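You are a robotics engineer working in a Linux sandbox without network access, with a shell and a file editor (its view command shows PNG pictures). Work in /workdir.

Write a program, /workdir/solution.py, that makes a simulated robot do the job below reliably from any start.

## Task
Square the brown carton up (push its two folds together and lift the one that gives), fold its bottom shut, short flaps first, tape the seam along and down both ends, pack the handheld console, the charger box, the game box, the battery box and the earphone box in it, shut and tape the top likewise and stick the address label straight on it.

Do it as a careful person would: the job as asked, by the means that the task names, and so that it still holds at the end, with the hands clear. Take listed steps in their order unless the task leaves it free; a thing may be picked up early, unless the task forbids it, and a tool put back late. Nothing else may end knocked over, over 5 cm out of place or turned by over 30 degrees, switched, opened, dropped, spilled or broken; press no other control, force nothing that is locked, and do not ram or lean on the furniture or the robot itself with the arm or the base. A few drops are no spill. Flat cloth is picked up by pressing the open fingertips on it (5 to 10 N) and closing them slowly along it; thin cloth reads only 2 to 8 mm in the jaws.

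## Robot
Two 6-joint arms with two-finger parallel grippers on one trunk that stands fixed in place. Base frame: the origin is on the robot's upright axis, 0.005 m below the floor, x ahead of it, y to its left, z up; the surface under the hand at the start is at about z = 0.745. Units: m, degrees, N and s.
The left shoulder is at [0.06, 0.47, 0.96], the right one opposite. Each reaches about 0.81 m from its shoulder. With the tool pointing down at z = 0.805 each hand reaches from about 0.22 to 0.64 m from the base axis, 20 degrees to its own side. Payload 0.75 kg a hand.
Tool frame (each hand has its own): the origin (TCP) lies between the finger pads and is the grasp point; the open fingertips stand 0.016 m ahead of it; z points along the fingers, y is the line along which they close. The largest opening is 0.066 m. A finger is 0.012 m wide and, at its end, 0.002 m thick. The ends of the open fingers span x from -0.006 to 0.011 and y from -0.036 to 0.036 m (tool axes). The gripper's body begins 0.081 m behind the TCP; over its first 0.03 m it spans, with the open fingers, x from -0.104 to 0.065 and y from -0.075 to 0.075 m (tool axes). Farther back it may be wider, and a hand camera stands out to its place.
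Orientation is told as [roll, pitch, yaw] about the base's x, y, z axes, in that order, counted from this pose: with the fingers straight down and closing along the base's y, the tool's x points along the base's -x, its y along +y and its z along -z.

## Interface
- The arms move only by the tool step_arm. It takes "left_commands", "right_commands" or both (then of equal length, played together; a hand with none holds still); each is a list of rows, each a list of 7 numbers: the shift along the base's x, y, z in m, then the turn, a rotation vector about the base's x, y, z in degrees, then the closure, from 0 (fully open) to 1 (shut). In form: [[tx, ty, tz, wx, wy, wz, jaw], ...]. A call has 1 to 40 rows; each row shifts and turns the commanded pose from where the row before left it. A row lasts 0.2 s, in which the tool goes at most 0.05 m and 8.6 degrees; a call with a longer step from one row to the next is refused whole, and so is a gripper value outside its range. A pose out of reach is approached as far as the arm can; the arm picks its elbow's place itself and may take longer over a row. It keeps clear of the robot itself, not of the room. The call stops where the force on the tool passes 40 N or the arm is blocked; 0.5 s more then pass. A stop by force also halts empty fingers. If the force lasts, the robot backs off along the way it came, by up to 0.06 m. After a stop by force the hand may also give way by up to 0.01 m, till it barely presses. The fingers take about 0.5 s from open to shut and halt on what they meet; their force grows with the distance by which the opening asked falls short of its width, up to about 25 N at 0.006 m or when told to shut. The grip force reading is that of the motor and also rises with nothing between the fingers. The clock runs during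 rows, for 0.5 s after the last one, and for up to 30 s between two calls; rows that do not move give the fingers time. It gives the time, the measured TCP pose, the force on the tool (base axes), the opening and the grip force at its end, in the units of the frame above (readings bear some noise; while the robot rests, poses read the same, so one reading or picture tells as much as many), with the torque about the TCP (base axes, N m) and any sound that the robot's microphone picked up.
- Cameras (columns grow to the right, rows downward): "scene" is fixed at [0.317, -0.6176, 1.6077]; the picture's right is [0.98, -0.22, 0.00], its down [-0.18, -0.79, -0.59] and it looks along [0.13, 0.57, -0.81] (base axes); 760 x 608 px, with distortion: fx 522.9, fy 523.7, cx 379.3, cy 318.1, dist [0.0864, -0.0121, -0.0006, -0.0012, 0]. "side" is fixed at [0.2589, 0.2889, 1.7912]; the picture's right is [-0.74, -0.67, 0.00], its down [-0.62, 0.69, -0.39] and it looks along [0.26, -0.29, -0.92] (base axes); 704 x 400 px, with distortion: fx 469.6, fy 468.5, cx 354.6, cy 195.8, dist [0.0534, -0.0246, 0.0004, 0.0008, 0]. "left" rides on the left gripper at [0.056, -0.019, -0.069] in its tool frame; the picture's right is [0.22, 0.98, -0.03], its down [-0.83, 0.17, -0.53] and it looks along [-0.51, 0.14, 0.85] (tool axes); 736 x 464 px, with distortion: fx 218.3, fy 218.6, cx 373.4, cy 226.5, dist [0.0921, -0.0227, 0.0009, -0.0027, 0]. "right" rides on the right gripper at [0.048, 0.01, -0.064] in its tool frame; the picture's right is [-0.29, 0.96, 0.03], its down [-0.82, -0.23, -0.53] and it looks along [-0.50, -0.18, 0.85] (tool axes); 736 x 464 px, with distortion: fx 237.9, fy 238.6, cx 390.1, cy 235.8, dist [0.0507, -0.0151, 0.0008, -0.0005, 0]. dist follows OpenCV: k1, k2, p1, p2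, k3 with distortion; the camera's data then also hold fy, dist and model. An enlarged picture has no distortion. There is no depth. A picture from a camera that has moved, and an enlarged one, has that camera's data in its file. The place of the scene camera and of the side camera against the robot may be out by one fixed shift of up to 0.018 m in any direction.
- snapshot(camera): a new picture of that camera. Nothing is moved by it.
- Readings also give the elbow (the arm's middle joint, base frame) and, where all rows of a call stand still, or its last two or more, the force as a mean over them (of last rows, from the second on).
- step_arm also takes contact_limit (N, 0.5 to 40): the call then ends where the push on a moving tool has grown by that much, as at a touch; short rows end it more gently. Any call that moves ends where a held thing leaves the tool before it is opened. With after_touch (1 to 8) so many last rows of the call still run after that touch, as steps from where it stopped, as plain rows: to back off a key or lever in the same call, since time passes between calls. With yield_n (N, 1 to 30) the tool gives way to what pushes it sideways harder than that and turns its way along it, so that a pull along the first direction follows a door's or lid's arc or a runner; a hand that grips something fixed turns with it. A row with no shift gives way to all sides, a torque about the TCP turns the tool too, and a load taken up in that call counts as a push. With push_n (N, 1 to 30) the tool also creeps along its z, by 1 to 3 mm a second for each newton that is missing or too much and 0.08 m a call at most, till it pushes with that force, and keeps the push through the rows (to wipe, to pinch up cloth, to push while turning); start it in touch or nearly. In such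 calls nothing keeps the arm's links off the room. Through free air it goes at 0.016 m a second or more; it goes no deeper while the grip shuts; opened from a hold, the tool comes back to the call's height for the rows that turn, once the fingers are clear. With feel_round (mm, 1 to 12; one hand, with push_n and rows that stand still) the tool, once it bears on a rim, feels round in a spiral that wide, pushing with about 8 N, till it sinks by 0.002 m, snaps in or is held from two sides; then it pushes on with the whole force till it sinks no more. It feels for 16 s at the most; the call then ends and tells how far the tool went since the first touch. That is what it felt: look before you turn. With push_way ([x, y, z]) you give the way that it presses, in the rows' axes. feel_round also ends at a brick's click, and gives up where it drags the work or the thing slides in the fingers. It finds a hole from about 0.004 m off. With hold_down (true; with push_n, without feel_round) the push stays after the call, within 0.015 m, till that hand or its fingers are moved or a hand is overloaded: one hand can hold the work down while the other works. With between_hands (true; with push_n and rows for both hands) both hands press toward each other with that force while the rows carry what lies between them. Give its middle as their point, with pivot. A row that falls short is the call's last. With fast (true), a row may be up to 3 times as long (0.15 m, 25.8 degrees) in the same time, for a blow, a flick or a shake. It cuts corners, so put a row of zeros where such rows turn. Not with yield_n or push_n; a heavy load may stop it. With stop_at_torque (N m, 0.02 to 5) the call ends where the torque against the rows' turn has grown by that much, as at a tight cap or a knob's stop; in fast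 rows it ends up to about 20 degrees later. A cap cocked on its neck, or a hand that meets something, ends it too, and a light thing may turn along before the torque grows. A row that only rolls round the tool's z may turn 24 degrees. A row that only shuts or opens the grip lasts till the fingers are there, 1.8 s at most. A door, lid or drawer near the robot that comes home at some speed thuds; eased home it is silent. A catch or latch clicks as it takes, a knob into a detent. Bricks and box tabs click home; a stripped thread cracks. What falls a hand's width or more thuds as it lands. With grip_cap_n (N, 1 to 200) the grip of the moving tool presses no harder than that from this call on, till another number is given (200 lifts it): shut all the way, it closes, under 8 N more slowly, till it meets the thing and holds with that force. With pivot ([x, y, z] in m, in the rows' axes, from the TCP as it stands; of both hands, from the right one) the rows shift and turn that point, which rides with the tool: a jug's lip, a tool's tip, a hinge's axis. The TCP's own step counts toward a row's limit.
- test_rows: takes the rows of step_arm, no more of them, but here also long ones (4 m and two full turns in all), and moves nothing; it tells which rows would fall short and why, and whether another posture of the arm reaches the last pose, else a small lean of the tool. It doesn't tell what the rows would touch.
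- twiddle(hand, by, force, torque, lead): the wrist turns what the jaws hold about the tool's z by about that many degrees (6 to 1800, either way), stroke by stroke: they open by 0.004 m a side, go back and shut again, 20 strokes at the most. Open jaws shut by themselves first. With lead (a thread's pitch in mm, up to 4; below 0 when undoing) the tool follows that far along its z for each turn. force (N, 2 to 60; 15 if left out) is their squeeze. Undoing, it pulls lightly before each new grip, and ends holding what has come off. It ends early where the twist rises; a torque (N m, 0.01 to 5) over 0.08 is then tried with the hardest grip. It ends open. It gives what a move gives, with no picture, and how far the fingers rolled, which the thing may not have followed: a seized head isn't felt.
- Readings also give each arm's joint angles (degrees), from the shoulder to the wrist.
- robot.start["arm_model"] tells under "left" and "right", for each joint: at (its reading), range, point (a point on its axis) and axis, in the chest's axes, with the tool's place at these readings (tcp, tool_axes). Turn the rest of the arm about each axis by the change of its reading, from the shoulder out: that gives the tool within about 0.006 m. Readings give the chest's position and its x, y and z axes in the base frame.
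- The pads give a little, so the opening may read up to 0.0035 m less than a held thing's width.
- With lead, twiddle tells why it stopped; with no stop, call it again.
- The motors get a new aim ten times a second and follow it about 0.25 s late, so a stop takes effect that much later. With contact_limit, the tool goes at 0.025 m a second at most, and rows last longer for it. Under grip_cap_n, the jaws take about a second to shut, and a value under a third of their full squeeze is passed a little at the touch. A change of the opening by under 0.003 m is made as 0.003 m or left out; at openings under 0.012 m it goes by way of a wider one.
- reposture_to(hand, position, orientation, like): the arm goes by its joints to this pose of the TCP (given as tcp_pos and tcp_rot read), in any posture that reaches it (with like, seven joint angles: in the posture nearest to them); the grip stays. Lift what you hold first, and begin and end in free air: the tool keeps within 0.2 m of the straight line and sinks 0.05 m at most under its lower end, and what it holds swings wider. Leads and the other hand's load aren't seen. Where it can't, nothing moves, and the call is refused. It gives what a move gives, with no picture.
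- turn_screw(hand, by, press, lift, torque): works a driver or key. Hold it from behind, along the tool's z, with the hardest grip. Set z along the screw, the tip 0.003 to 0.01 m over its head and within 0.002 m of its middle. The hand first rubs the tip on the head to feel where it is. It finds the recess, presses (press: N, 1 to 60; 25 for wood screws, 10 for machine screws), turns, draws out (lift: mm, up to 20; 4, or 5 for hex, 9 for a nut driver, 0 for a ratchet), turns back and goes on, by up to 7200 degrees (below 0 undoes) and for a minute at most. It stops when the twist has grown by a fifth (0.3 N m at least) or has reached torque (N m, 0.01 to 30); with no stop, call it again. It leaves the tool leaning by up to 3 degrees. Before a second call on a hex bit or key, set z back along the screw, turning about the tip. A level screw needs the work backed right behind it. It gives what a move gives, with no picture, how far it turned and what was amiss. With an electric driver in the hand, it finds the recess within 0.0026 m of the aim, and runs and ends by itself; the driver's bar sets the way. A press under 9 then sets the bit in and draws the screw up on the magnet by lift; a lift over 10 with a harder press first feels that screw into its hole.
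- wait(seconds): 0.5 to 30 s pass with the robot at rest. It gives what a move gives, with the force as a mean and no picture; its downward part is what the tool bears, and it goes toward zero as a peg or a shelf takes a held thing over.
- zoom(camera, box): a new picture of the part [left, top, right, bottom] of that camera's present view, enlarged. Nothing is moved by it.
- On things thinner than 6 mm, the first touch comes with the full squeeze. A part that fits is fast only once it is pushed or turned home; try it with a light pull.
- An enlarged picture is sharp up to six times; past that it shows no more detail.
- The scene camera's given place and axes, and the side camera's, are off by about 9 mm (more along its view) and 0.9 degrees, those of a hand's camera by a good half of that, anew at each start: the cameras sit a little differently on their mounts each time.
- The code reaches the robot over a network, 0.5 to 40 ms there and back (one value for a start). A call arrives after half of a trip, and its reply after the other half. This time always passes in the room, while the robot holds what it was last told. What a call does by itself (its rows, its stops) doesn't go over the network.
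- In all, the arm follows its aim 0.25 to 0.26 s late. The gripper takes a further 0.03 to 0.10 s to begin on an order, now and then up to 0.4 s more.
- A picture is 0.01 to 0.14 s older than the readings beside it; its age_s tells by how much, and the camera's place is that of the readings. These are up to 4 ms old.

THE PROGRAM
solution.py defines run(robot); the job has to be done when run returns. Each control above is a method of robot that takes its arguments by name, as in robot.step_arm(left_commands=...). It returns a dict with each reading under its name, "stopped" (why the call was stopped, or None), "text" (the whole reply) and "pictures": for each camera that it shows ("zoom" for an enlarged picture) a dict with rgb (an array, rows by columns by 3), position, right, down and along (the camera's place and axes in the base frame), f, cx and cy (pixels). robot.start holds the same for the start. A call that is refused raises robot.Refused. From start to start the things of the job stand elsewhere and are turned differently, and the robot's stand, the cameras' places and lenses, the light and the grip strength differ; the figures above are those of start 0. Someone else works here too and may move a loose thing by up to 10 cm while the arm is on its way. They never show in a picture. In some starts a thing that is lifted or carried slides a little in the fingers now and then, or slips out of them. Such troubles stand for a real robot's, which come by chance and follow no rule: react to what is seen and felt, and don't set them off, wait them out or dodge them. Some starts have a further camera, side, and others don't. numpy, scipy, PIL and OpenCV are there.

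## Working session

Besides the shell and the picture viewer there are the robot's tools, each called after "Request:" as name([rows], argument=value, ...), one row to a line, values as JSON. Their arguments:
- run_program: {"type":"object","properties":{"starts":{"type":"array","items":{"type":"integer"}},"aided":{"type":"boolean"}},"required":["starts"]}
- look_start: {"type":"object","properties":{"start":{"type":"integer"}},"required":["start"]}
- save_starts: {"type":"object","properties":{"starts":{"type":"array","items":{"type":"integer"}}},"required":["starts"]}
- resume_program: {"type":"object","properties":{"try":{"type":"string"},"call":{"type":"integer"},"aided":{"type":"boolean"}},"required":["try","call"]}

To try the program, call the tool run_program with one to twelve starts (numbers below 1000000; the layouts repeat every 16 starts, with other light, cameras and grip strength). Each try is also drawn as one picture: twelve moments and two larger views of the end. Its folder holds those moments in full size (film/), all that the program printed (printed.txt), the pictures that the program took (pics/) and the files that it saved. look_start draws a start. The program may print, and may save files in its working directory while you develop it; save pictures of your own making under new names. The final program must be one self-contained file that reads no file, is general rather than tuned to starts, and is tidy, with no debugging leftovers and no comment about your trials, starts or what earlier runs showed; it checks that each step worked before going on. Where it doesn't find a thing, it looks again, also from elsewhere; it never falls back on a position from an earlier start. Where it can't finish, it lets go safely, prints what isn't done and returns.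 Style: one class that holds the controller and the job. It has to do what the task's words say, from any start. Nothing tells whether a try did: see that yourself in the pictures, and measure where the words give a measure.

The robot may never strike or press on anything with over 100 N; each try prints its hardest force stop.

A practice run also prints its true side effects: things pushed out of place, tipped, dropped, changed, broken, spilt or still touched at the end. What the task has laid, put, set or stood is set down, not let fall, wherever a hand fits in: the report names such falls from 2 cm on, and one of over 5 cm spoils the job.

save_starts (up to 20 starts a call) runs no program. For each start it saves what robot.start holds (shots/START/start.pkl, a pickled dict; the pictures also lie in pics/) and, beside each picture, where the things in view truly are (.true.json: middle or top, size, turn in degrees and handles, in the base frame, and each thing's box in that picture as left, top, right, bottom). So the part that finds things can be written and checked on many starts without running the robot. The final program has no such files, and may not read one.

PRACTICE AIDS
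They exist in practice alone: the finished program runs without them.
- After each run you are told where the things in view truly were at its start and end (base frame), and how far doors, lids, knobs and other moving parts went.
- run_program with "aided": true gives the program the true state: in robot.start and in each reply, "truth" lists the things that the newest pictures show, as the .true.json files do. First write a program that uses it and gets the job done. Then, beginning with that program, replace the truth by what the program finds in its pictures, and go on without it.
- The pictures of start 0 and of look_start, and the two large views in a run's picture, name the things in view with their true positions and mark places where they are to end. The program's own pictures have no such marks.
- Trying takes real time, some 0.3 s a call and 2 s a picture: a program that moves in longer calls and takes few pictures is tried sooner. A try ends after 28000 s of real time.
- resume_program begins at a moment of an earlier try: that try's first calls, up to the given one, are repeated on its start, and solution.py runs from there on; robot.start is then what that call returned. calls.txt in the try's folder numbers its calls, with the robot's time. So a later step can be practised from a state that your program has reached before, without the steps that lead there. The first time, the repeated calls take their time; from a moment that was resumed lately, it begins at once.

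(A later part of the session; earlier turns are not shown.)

View /workdir/tmp/m.png

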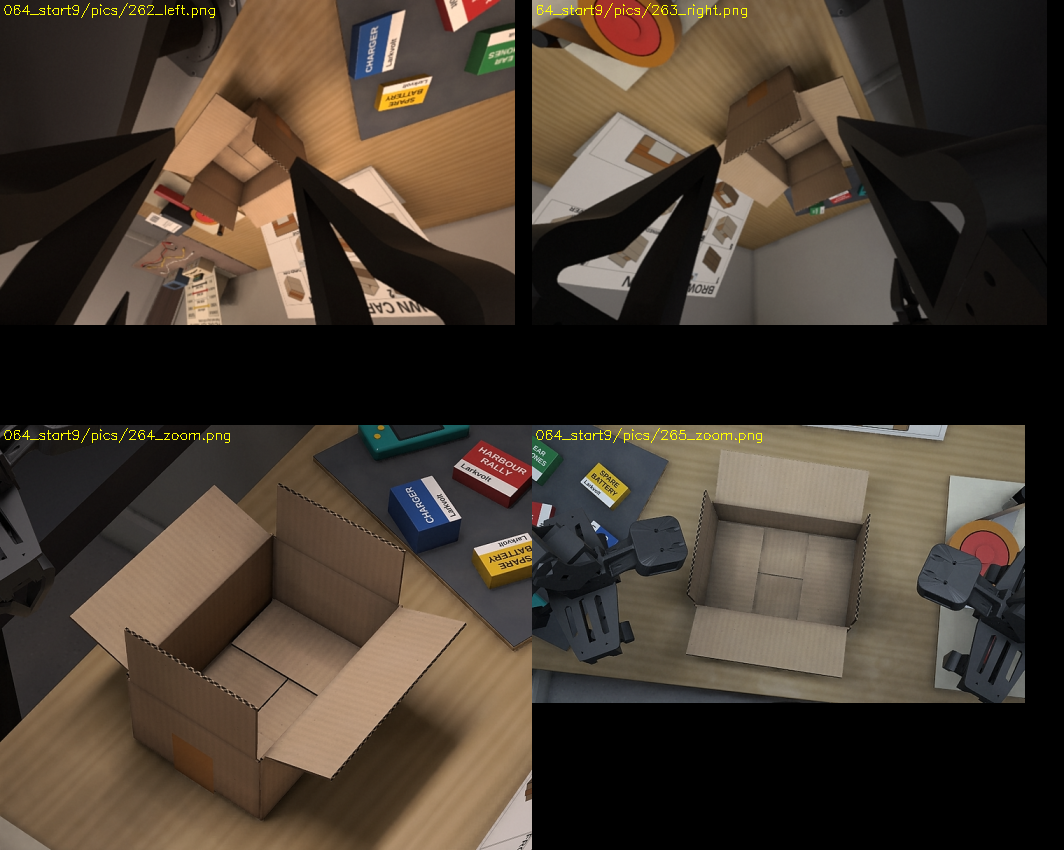

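```bash
cd /workdir && ls && wc -l src/* dev/*
```

```text
dev
pics
runs
shots
solution.py
src
start0
tmp
tools
  211 src/a_head.py
  225 src/b_core.py
   29 src/c_see.py
  249 src/d_job.py
   25 dev/e1.py
   10 dev/e10.py
   15 dev/e11.py
   12 dev/e12.py
   13 dev/e13.py
   10 dev/e14.py
   18 dev/e15.py
   15 dev/e16.py
   16 dev/e17.py
   10 dev/e18.py
   22 dev/e19.py
   20 dev/e2.py
   12 dev/e20.py
   10 dev/e21.py
   24 dev/e22.py
   10 dev/e23.py
   23 dev/e24.py
   16 dev/e25.py
   16 dev/e26.py
   24 dev/e3.py
   14 dev/e4.py
   16 dev/e5.py
    7 dev/e6.py
    8 dev/e7.py
   12 dev/e8.py
   11 dev/e9.py
  133 dev/harness.py
   25 dev/kin.py
   60 dev/lib0.py
  179 dev/lib1.py
 1500 total
```

```bash
cd /workdir && cat src/a_head.py src/b_core.py src/c_see.py
```

```text
"""Erects, packs, tapes and labels a carton with two soft-jointed arms.

Places are in the base frame (m) and angles in degrees. A hand's place is the
point midway between its fingertips.
"""
from collections import namedtuple

import cv2
import numpy as np
from scipy import sparse
from scipy.sparse.csgraph import connected_components
from scipy.spatial.transform import Rotation

X, Y, Z = np.eye(3)
HANDS = ("left", "right")
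SIDE = {"left": 1, "right": -1}

# The arms: links, joint ranges, and how the soft joints trail their command.
SHOULDER = {hand: np.array([0.06, 0.47 * SIDE[hand], 0.96]) for hand in HANDS}
UPPER_ARM, FOREARM, HAND, TIP = np.array([0.0595, 0, 0.3]), 0.3, 0.2157, 0.016
MIRROR = {"left": np.array([-1, 1, 1, -1, 1, -1]), "right": np.ones(6)}
LOWEST = np.array([-170, -100, 22, -172, 10, -173])
HIGHEST = np.array([170, 68, 172, 172, 123, 173])
GIVE = np.array([0.35, 0.216, 0.25, 0.65, 0.4, 3.0])  # degrees per N m
SAG = np.array([0, 0.21, 0.11, 0.48, 0.25, 0])  # degrees per N m of the arm's own weight
STICTION = np.array([0.15, 0.6, 0.42, 0.16, 0.22, 0.2])  # degrees
DRAG = np.array([0.15, 0.8, 1.05, 0.04, 0.17, 0.01])  # N m of friction in the force reading
DOWN = np.diag([-1.0, 1, -1])

# Postures (right arm; mirrored for the left) from which the hand cameras see the leaflet and the table.
SURVEY = [(75, -10, 110, -45, 65, 40), (60, 5, 135, -115, 40, 105), (80, 10, 135, -80, 85, 20), (40, 20, 100, -80, 40, -40),
          (80, -5, 120, -85, 60, -130), (0, -25, 140, 45, 25, -150), (-15, 0, 110, 70, 60, -110), (-10, 15, 60, 30, 95, -125),
          (20, 25, 95, 95, 30, -60), (-15, -30, 130, 65, 95, -5), (20, 20, 80, 70, 45, 75), (-5, -25, 135, 105, 45, 125)]

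# The carton: its walls and flaps, and the spots (x, y, heading of the seam) where both hands reach it.
LONG, SHORT, DEEP, FLAP = 0.224, 0.153, 0.101, 0.075
LYING, ABREAST, ASLANT = (0.468, 0.065, -90), (0.425, 0.055, -90), (0.42, -0.015, -39)

# The tape gun in its own axes: toward the roller, toward the roll's side, and up as it lies.
ROLLER, ROLL, GRIP = np.array([0.1415, -0.0505, 0]), np.array([0.037, 0.009, 0]), np.array([-0.036, -0.017, -0.014])
GUN_WEIGHT, GUN_HOLD, GUN_GIVE = 4.5, 0.45, 12  # N; N m that the fingers bear, and degrees per N m beyond that

Aim = namedtuple("Aim", "place axes jaw push", defaults=(None,) * 4)
Arm = namedtuple("Arm", "place axes elbow wrist points hinges")
View = namedtuple("View", "camera place axes focal centre lens rgb")


def unit(v):
    return np.asarray(v, float) / np.linalg.norm(v, axis=-1, keepdims=True)


def lean(a, b, degrees):
    """The direction a, leaned toward the perpendicular direction b."""
    angle = np.radians(degrees)[..., None]
    return np.cos(angle) * a + np.sin(angle) * b


def turn(vector):
    """The matrix of a rotation vector in degrees."""
    return Rotation.from_rotvec(np.radians(vector)).as_matrix()


def turn_of(matrix):
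    return np.degrees(Rotation.from_matrix(matrix).as_rotvec())


def heading(v):
    return np.degrees(np.arctan2(v[1], v[0]))


def wrap(degrees, period=360):
    return (degrees + period / 2) % period - period / 2


def tool(along, closing):
    """Tool axes with the fingers along one direction and closing along another."""
    z = unit(along)
    y = unit(closing - z * np.dot(closing, z))
    return np.column_stack([np.cross(y, z), y, z])


def level(yaw):
    """The level directions along a heading and to the left of it."""
    return lean(X, Y, yaw), lean(Y, -X, yaw)


def facing(way, tilt, roll=0):
    """Tool axes that point down and, by the tilt, along a level way, with the fingers spread across it."""
    return turn(roll * way) @ tool(lean(-Z, way, tilt), np.cross(Z, way))


def forward(hand, q):
    """The arm at joint angles q, with a point on each joint's axis and that axis."""
    base, upper, fore, roll, pitch, spin = turn(np.array([Z, Y, Y, Z, Y, Z]) * np.asarray(q)[:, None])
    upper = base @ upper
    fore = upper @ fore
    roll = fore @ roll
    axes = roll @ pitch @ spin
    elbow = SHOULDER[hand] + upper @ UPPER_ARM
    wrist = elbow + FOREARM * fore[:, 2]
    return Arm(wrist + HAND * axes[:, 2], axes, elbow, wrist,
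               np.array([SHOULDER[hand], SHOULDER[hand], elbow, wrist, wrist, wrist]),
               np.array([Z, upper[:, 1], upper[:, 1], fore[:, 2], roll[:, 1], axes[:, 2]]))


def inverse(hand, place, axes):
    """Joint angles for a pose; out of reach, those of the stretched arm."""
    wrist = place - HAND * axes[:, 2] - SHOULDER[hand]
    upper, crank = np.linalg.norm(UPPER_ARM), np.arctan2(UPPER_ARM[0], UPPER_ARM[2])
    bend = np.arccos(np.clip((wrist @ wrist - upper ** 2 - FOREARM ** 2) / (2 * upper * FOREARM), -1, 1))
    lift = np.arctan2(np.hypot(*wrist[:2]), wrist[2]) - np.arctan2(FOREARM * np.sin(bend), upper + FOREARM * np.cos(bend))
    m = (turn(Z * heading(wrist)) @ turn(Y * np.degrees(lift + bend))).T @ axes
    return np.degrees([np.arctan2(wrist[1], wrist[0]), lift - crank, bend + crank, np.arctan2(m[1, 2], m[0, 2]),
                       np.arccos(np.clip(m[2, 2], -1, 1)), np.arctan2(m[2, 1], -m[2, 0])])


def leeway(q):
    """Degrees by which a posture keeps off the joints' ends and the singular postures."""
    return min(np.min(q - LOWEST), np.min(HIGHEST - q))


def jacobian(arm):
    """Joint torques for a unit force (first three columns) and torque at the fingertips."""
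    return np.hstack([np.cross(arm.hinges, arm.place - arm.points), arm.hinges])


def own_weight(arm):
    """Joint torques of the arm's own weight."""
    masses = ((arm.elbow, 8, 2), (arm.wrist, 4, 3), (arm.wrist + 0.1 * arm.axes[:, 2], 8, 6))
    return sum(np.cross(arm.hinges, at - arm.points) @ (-weight * Z) * (np.arange(6) < joints) for at, weight, joints in masses)


def project(view, points):
    """Pixels of points; those behind or beside the camera land far outside the picture."""
    local = (points - view.place).astype(np.float32) @ view.axes.astype(np.float32)
    depth = np.maximum(local[..., 2], 1e-4)
    x, y = np.clip(local[..., 0] / depth, -9, 9), np.clip(local[..., 1] / depth, -9, 9)
    k1, k2, p1, p2 = view.lens[:4]
    r = np.minimum(x * x + y * y, 3.5)
    gain = 1 + k1 * r + k2 * r * r
    return np.stack([(x * gain + 2 * p1 * x * y + p2 * (r + 2 * x * x)) * view.focal[0] + view.centre[0],
                     (y * gain + 2 * p2 * x * y + p1 * (r + 2 * y * y)) * view.focal[1] + view.centre[1]], -1)


def in_sight(view, points, pixels):
    height, width = view.rgb.shape[:2]
    return ((pixels[..., 0] > 3) & (pixels[..., 0] < width - 4) & (pixels[..., 1] > 3) & (pixels[..., 1] < height - 4)
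            & (unit(points - view.place) @ view.axes[:, 2] > 0.5))


def resample(view, points):
    """The colours at a grid of points, and which of these are in the picture."""
    pixels = project(view, points)
    return cv2.remap(view.rgb, pixels, None, cv2.INTER_CUBIC, borderMode=cv2.BORDER_REPLICATE), in_sight(view, points, pixels)


def grid(middle, across, down, half_width, half_height, step):
    a, b = np.meshgrid(np.arange(-half_width, half_width, step), np.arange(-half_height, half_height, step))
    return middle + a[..., None] * across + b[..., None] * down


def landmarks(view, plane):
    """Features of a picture laid flat on a plane: their places on it, and their descriptors."""
    middle, across, down, half_width, half_height = plane
    points = grid(*plane, 0.001)
    flat, seen = resample(view, points)
    flat = cv2.cvtColor(flat, cv2.COLOR_RGB2GRAY)
    seen &= np.abs(unit(points - view.place) @ np.cross(across, down)) > 0.3
    sift = cv2.SIFT_create(700, 3, 0.025, enable_precise_upscale=True)
    keys = list({key.pt: key for key in sift.detect(flat, seen.astype(np.uint8)) if key.size < 25}.values())
    for key in keys:
        key.angle = 0
    if len(keys) < 10:
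        return np.zeros((0, 3)), np.zeros((0, 128))
    keys, codes = sift.compute(flat, keys)
    at = np.array([key.pt for key in keys]) * 0.001 - [half_width, half_height]
    return middle + at @ np.array([across, down]), np.sqrt(codes / np.maximum(codes.sum(1, keepdims=True), 1))


def pair_up(views, marks, flat):
    """Index pairs of the landmarks that two views share."""
    (points_a, codes_a), (points_b, codes_b) = marks
    if len(points_a) and len(points_b):
        unlike = 2 - 2 * codes_a @ codes_b.T
        unlike[(points_a ** 2).sum(1)[:, None] + (points_b ** 2).sum(1) - 2 * points_a @ points_b.T > 0.16 ** 2] = 2
        b, best = unlike.argmin(1), np.partition(unlike, 1, 1)
        a = np.flatnonzero((best[:, 0] < np.minimum(0.6 * best[:, 1], 0.2)) & (unlike.argmin(0)[b] == np.arange(len(b))))
        if len(a) >= 10:
            rays = [(points - view.place) @ view.axes for view, points in zip(views, (points_a[a], points_b[b[a]]))]
            rays = [ray[:, :2] / ray[:, 2:] for ray in rays]
            agree = (cv2.findHomography(*rays, cv2.RANSAC, 0.005) if flat
                     else cv2.findEssentialMat(*rays, np.eye(3), cv2.RANSAC, 0.99, 0.004))[1]
            if agree is not None and agree.sum() >= 10:
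                return np.column_stack([a, b[a]])[agree.ravel() > 0]
    return np.zeros((0, 2), int)


def sightings(views):
    """Landmarks seen from three views or more: each sighting's view, landmark and rough place."""
    leaflet = (np.array([0.8, 0.08, 0.87]), -Y, -unit([0.6, 0, 0.8]), 0.42, 0.28)
    table = (np.array([0.48, 0.03, 0.785]), -Y, -X, 0.62, 0.28)
    marks = [landmarks(view, plane) for plane in (leaflet, table) for view in views]
    first, n = np.cumsum([0] + [len(points) for points, _ in marks]), len(views)
    links = np.vstack([pair_up((views[a % n], views[b % n]), (marks[a], marks[b]), a < n) + first[[a, b]]
                       for a in range(2 * n) for b in range(a - a % n, a)])
    which = connected_components(sparse.coo_matrix((np.ones(len(links)), links.T), (first[-1],) * 2), False)[1]
    seen_from = np.repeat(np.arange(2 * n) % n, np.diff(first))
    count, distinct = np.bincount(which), np.bincount(np.unique(which * n + seen_from) // n)
    keep = ((count >= 3) & (distinct >= 0.9 * count))[which]
    return seen_from[keep], np.unique(which[keep], return_inverse=True)[1], np.vstack([points for points, _ in marks])[keep]


class Job:
    """The controller of both arms, their eyes, and the steps of the job."""

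    def __init__(self, robot):
        self.robot = robot
        self.now = robot.start
        self.sounds = []
        self.first = {camera: (camera, picture, self.reading(camera) if camera in HANDS else None)
                      for camera, picture in robot.start["pictures"].items()}
        self.fixed = [camera for camera in self.first if camera not in HANDS]
        self.offset = {hand: np.zeros(6) for hand in HANDS}  # true minus read joint angles
        self.mount = {camera: np.zeros(6) for camera in (*HANDS, *self.fixed)}  # true minus given seat (mm, degrees)
        self.jaw = {hand: 0.0 for hand in HANDS}
        self.load = {hand: 0.0 for hand in HANDS}
        self.goal, self.command, self.push, self.way = {}, {}, {}, {}
        for hand in HANDS:
            self.take_over(hand)

    # ------------------------------------------------------------------ arms

    def call(self, control, **arguments):
        reply = getattr(self.robot, control)(**arguments)
        if "left_tcp_pos" in reply:
            self.now = reply
        for line in reply["text"].splitlines():
            if line.startswith("heard:"):
                self.sounds += line[6:].replace(",", " ").split()
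        return reply

    def reading(self, hand):
        """The hand's place and axes as the motors tell them."""
        axes = Rotation.from_euler("xyz", self.now[hand + "_tcp_rot"], degrees=True).as_matrix() @ DOWN
        return self.now[hand + "_tcp_pos"] + TIP * axes[:, 2], axes

    def joints(self, hand):
        return inverse(hand, *self.reading(hand)) + self.offset[hand]

    def pose(self, hand):
        return forward(hand, self.joints(hand))

    def width(self, hand):
        return self.now[hand + "_width"]

    def force(self, hand):
        """The force on the hand, without its load and the joints' friction."""
        arm = self.pose(hand)
        friction = DRAG + [0, 0.085 * abs(own_weight(arm)[1]), 0, 0, 0, 0]
        phantom = np.linalg.lstsq(jacobian(arm), self.way[hand] * friction, rcond=None)[0][:3]
        return self.now[hand + "_wrist_force"] + phantom + self.load[hand] * Z

    def lead(self, hand, q):
        """The TCP command under which the arm stands at q, given its load, push and way of motion."""
        arm = forward(hand, q)
        torque, weight = jacobian(arm)[:, :3] @ (self.push[hand] + self.load[hand] * Z), own_weight(arm)
        stiction = STICTION + [0, 0.07 * abs(weight[1] - torque[1]), 0, 0, 0, 0]
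        arm = forward(hand, q - self.offset[hand] - SAG * weight + stiction * self.way[hand] + GIVE * torque)
        return arm.place - TIP * arm.axes[:, 2], arm.axes

    def take_over(self, hand):
        """Starts afresh from where the arm has come to rest under its weight."""
        self.goal[hand] = self.joints(hand)
        self.push[hand] = np.zeros(3)
        self.way[hand] = np.clip(SAG * own_weight(self.pose(hand)) / STICTION, -1, 1)
        self.command[hand] = self.lead(hand, self.goal[hand])

    def trim(self, hand, share=0.6):
        """Corrects the book-kept command by where the arm stands in free air."""
        (place, axes), (seen_place, seen_axes) = self.command[hand], self.lead(hand, self.joints(hand))
        self.command[hand] = place + share * (seen_place - place), turn(share * turn_of(seen_axes @ axes.T)) @ axes

    def play(self, paths):
        """Runs lists of (joint angles, jaw, push), one for each hand that moves, side by side."""
        for hand, path in paths.items():
            postures = np.array([self.goal[hand]] + [step[0] for step in path])
            if min(map(leeway, postures)) < min(0, leeway(postures[0]) - 1) or np.abs(np.diff(postures, axis=0)).max() > 40:
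                raise RuntimeError(f"the {hand} hand cannot get to {forward(hand, postures[-1]).place.round(2)}")
        rows = {hand: [] for hand in paths}
        for i in range(max(map(len, paths.values()))):
            steps = {}
            for hand, path in paths.items():
                q, self.jaw[hand], self.push[hand] = path[min(i, len(path) - 1)]
                self.way[hand] = np.clip(self.way[hand] + (q - self.goal[hand]) / 0.08, -1, 1)
                self.goal[hand] = q
                (old_place, old_axes), (place, axes) = self.command[hand], self.lead(hand, q)
                steps[hand], self.command[hand] = np.r_[place - old_place, turn_of(axes @ old_axes.T)], (place, axes)
            parts = 1 + int(max(max(np.linalg.norm(s[:3]) / 0.0499, np.linalg.norm(s[3:]) / 8.55) for s in steps.values()))
            for hand in paths:
                rows[hand] += [[*(steps[hand] / parts).tolist(), float(self.jaw[hand])]] * parts
        for i in range(0, max(map(len, rows.values())), 40):
            reply = self.call("step_arm", **{hand + "_commands": rows[hand][i:i + 40] for hand in rows})
            stopped = reply["stopped"] or "".join(line for line in reply["text"].splitlines() if "out of reach" in line)
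            if stopped:
                for hand in HANDS if "force" in stopped else paths:
                    self.take_over(hand)
                raise RuntimeError(f"the arms were stopped: {stopped}")

    def path(self, hand, aims, shares, wristwise=False):
        """Postures along straight lines through the aims; shares tells for each leg how far along it each one lies."""
        q, jaw, push, path = self.goal[hand], self.jaw[hand], self.push[hand], []
        for aim, leg in zip(aims, shares):
            start = forward(hand, q)
            place, axes = (old if new is None else new for old, new in zip(start[:2], aim))
            end, end_push = inverse(hand, place, axes), push if aim.push is None else aim.push * np.ones(3)
            jaw, swing = jaw if aim.jaw is None else aim.jaw, turn_of(axes @ start.axes.T)
            for share in leg:
                at = start.place + share * (place - start.place)
                between = q + share * (end - q) if wristwise else inverse(hand, at, turn(share * swing) @ start.axes)
                for _ in range(5 * wristwise):
                    arm = forward(hand, between)
                    slope = jacobian(arm)[:3, :3]
                    between[:3] += np.degrees(np.linalg.solve(slope @ slope.T + 1e-4 * np.eye(3), slope @ (at - arm.place)))
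                    between[2] = max(between[2], min(q[2], end[2], 50))
                path.append((between, jaw, push + share * (end_push - push)))
            q, push = end, end_push
        return path

    def move(self, left=None, right=None, speed=0.1, spin=30, wristwise=False):
        """Takes the hands through their aims, leg by leg together, at so many m and degrees a second at most.

        Wristwise, the wrist's joints turn evenly; otherwise the tool does."""
        aims = {hand: aim if isinstance(aim, list) else [aim] for hand, aim in zip(HANDS, (left, right)) if aim is not None}
        seconds = np.zeros(max(map(len, aims.values())))
        for hand in aims:
            ends = [(self.goal[hand], None, self.push[hand])] + self.path(hand, aims[hand], [[1]] * len(seconds))
            for i, ((q, _, push), (end, _, end_push)) in enumerate(zip(ends, ends[1:])):
                a, b = forward(hand, q), forward(hand, end)
                swing = max(np.linalg.norm(turn_of(b.axes @ a.axes.T)), np.abs(end - q).max() * (1 if wristwise else 0.6))
                seconds[i] = max(seconds[i], np.linalg.norm(b.place - a.place) / speed, swing / spin, np.linalg.norm(end_push - push) / 20)
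        shares = [np.linspace(0, 1, 2 + int(time / 0.201))[1:] for time in seconds]
        self.play({hand: self.path(hand, aims[hand], shares, wristwise) for hand in aims})

    def fly(self, left=None, right=None, speed=0.2, spin=38):
        """A move through free air, which ends at rest and corrects the command by what is read there."""
        aims = {hand: (aim if isinstance(aim, list) else [aim]) + [Aim()] for hand, aim in zip(HANDS, (left, right)) if aim is not None}
        self.move(**aims, speed=speed, spin=spin, wristwise=True)
        for hand in aims:
            self.trim(hand)

    def together(self, pairs, **pace):
        """Takes both hands through a list of (left aim, right aim)."""
        self.move(*map(list, zip(*pairs)), **pace)

    def shifted(self, hand, by, jaw=None):
        """The aim that lies so far from the present one, without any push."""
        return Aim(forward(hand, self.goal[hand]).place + by, None, jaw, 0)

    def grip(self, hand, jaw, seconds=0.8):
        self.move(**{hand: [Aim(jaw=jaw)] * round(seconds / 0.2)})

    # ------------------------------------------------------------------ cameras

    def shoot(self, camera, at=None, half=None):
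        """A picture with the pose read beside it; a fixed camera's may be enlarged round a place."""
        if at is None:
            picture = self.call("snapshot", camera=camera)["pictures"][camera]
        else:
            whole = self.view(*self.first[camera])
            size = np.array(whole.rgb.shape[1::-1])
            reach = np.minimum(whole.focal[0] * half / np.linalg.norm(at - whole.place) * size / size[1], size / 2)
            middle = np.clip(project(whole, at), reach, size - reach)
            picture = self.call("zoom", camera=camera, box=[int(edge) for edge in (*(middle - reach), *(middle + reach))])["pictures"]["zoom"]
        return camera, picture, self.reading(camera) if camera in HANDS else None

    def view(self, camera, picture, reading):
        """The picture with the camera's true place and axes."""
        place = np.array(picture["position"])
        axes = Rotation.from_matrix(np.column_stack([picture["right"], picture["down"], picture["along"]])).as_matrix()
        shift, twist = self.mount[camera][:3] / 1000, turn(self.mount[camera][3:])
        if reading is None:
            place, axes = place + shift, twist @ axes
        else:
            arm = forward(camera, inverse(camera, *reading) + self.offset[camera])
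            place, axes = arm.place + arm.axes @ ((place - reading[0]) @ reading[1] + shift), arm.axes @ twist @ reading[1].T @ axes
        return View(camera, place, axes, (float(picture["f"]), float(picture.get("fy", picture["f"]))),
                    (float(picture["cx"]), float(picture["cy"])), [float(k) for k in picture.get("dist", [0] * 4)], picture["rgb"])

    def adjust(self, shots):
        """Finds the joints' offsets and the cameras' seats under which all pictures show the same room.

        Returns for each camera how many of its sightings agree."""
        views = [self.view(*shot) for shot in shots]
        seen_from, which, rough = sightings(views)
        places, axes = (np.array(column) for column in list(zip(*views))[1:3])
        rays = np.einsum("ni,nij->nj", unit(rough - places[seen_from]), axes[seen_from])
        noise = np.array([max(0.5 / view.focal[0], 0.0006) for view in views])[seen_from]
        guess = np.column_stack([np.bincount(which, column) for column in rough.T]) / np.bincount(which)[:, None]
        points = guess.copy()
        unknowns = [(hand, self.offset[hand], i, spread) for hand in HANDS for i, spread in enumerate((1.5, 0.3, 0.3, 3, 3, 3))]
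        unknowns += [(camera, seat, i, spread * (1 if camera in HANDS else 2)) for camera, seat in self.mount.items()
                     for i, spread in enumerate((5, 5, 5, 0.4, 0.4, 0.4))]
        prior = np.array([spread ** -2.0 for *_, spread in unknowns])
        for step in range(25):
            views = [self.view(*shot) for shot in shots]
            places, axes = (np.array(column) for column in list(zip(*views))[1:3])
            if step % 8 == 0:
                effect = np.zeros((len(views), 6, len(unknowns)))
                for k, (camera, values, i, _) in enumerate(unknowns):
                    values[i] += 0.01
                    for v in (v for v, view in enumerate(views) if view.camera == camera):
                        moved = self.view(*shots[v])
                        effect[v, :, k] = np.r_[moved.place - places[v], np.radians(turn_of(moved.axes @ axes[v].T))] / 0.01
                    values[i] -= 0.01
            seen = np.einsum("nij,nj->ni", axes[seen_from], rays)
            reach = points[which] - places[seen_from]
            miss = unit(reach) - seen
            error, tolerance = np.linalg.norm(miss, axis=1) / noise, max(1.2, 40 * 0.75 ** step)
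            weight = (1 / (1 + (error / tolerance) ** 2) / noise / tolerance)[:, None, None]
            by_point = weight * (np.eye(3) - seen[:, :, None] * seen[:, None]) / np.linalg.norm(reach, axis=1)[:, None, None]
            by_view = np.concatenate([-by_point, weight * np.cross(np.eye(3), seen[:, None])], 2)
            a = np.column_stack([(by_view @ effect[seen_from]).reshape(-1, len(unknowns)), (weight[:, 0] * miss).ravel()])
            b = sparse.bsr_matrix((by_point, which, np.arange(len(which) + 1)))
            firmness = np.tile(100.0 * np.eye(3), (len(points), 1, 1))
            np.add.at(firmness, which, by_point @ by_point)
            coupling = b.T @ a
            coupling[:, -1] += 100 * (points - guess).ravel()
            follow = np.linalg.solve(firmness, coupling.reshape(len(points), 3, -1)).reshape(coupling.shape)
            normal = a.T @ a - coupling.T @ follow
            now = np.array([values[i] for _, values, i, _ in unknowns])
            change = -np.linalg.solve(normal[:-1, :-1] + np.diag(prior), normal[:-1, -1] + prior * now)
            points -= (follow @ np.r_[change, 1]).reshape(-1, 3)
            for (_, values, i, _), by in zip(unknowns, change):
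                values[i] += by
        return {camera: int(sum(views[v].camera == camera for v in seen_from[error < 2])) for camera in self.mount}


    def vantage(self, hand, eye, at):
        """The aim at which the hand's camera looks from one place at another."""
        _, picture, (place, axes) = self.first[hand]
        way = unit(at - eye)
        turned = tool(way, np.cross(Z, way)) @ tool(picture["along"] @ axes, Y).T
        return Aim(eye - turned @ ((picture["position"] - place) @ axes), turned, 0, 0)

    def stand_back(self, at, hands=HANDS):
        """Takes the hands up and to their sides, from where they look at a place."""
        self.fly(**{hand: self.vantage(hand, np.array([0.3, 0.03 + 0.25 * SIDE[hand], 1.13]), at) for hand in hands})

    def look(self, at, half, hands=HANDS):
        """Views of a place from the hands and from the fixed cameras."""
        return [self.view(*self.shoot(hand)) for hand in hands] + [self.view(*self.shoot(camera, at, half)) for camera in self.fixed]

    def survey(self):
        """Learns where the hands and the cameras truly are."""
        self.fly(*[Aim(np.array([0.33, 0.35 * SIDE[hand], 1.05]), DOWN) for hand in HANDS])
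        shots = []
        for posture in SURVEY:
            self.fly(*[Aim(*forward(hand, MIRROR[hand] * posture)[:2]) for hand in HANDS])
            shots += [self.shoot(hand) for hand in HANDS]
        self.fly(*[Aim(np.array([0.25, 0.55 * SIDE[hand], 1.05]), DOWN) for hand in HANDS])
        for camera in self.fixed:
            shots.append(self.shoot(camera))
            shots += [self.shoot(camera, np.array(at), 0.2) for at in ((0.8, 0.04, 0.87), (0.5, 0.42, 0.75), (0.42, -0.32, 0.78), (0.45, 0.03, 0.75))]
        self.adjust(shots)
        self.overview = [self.view(*shot) for shot in shots if shot[0] in self.fixed]
```

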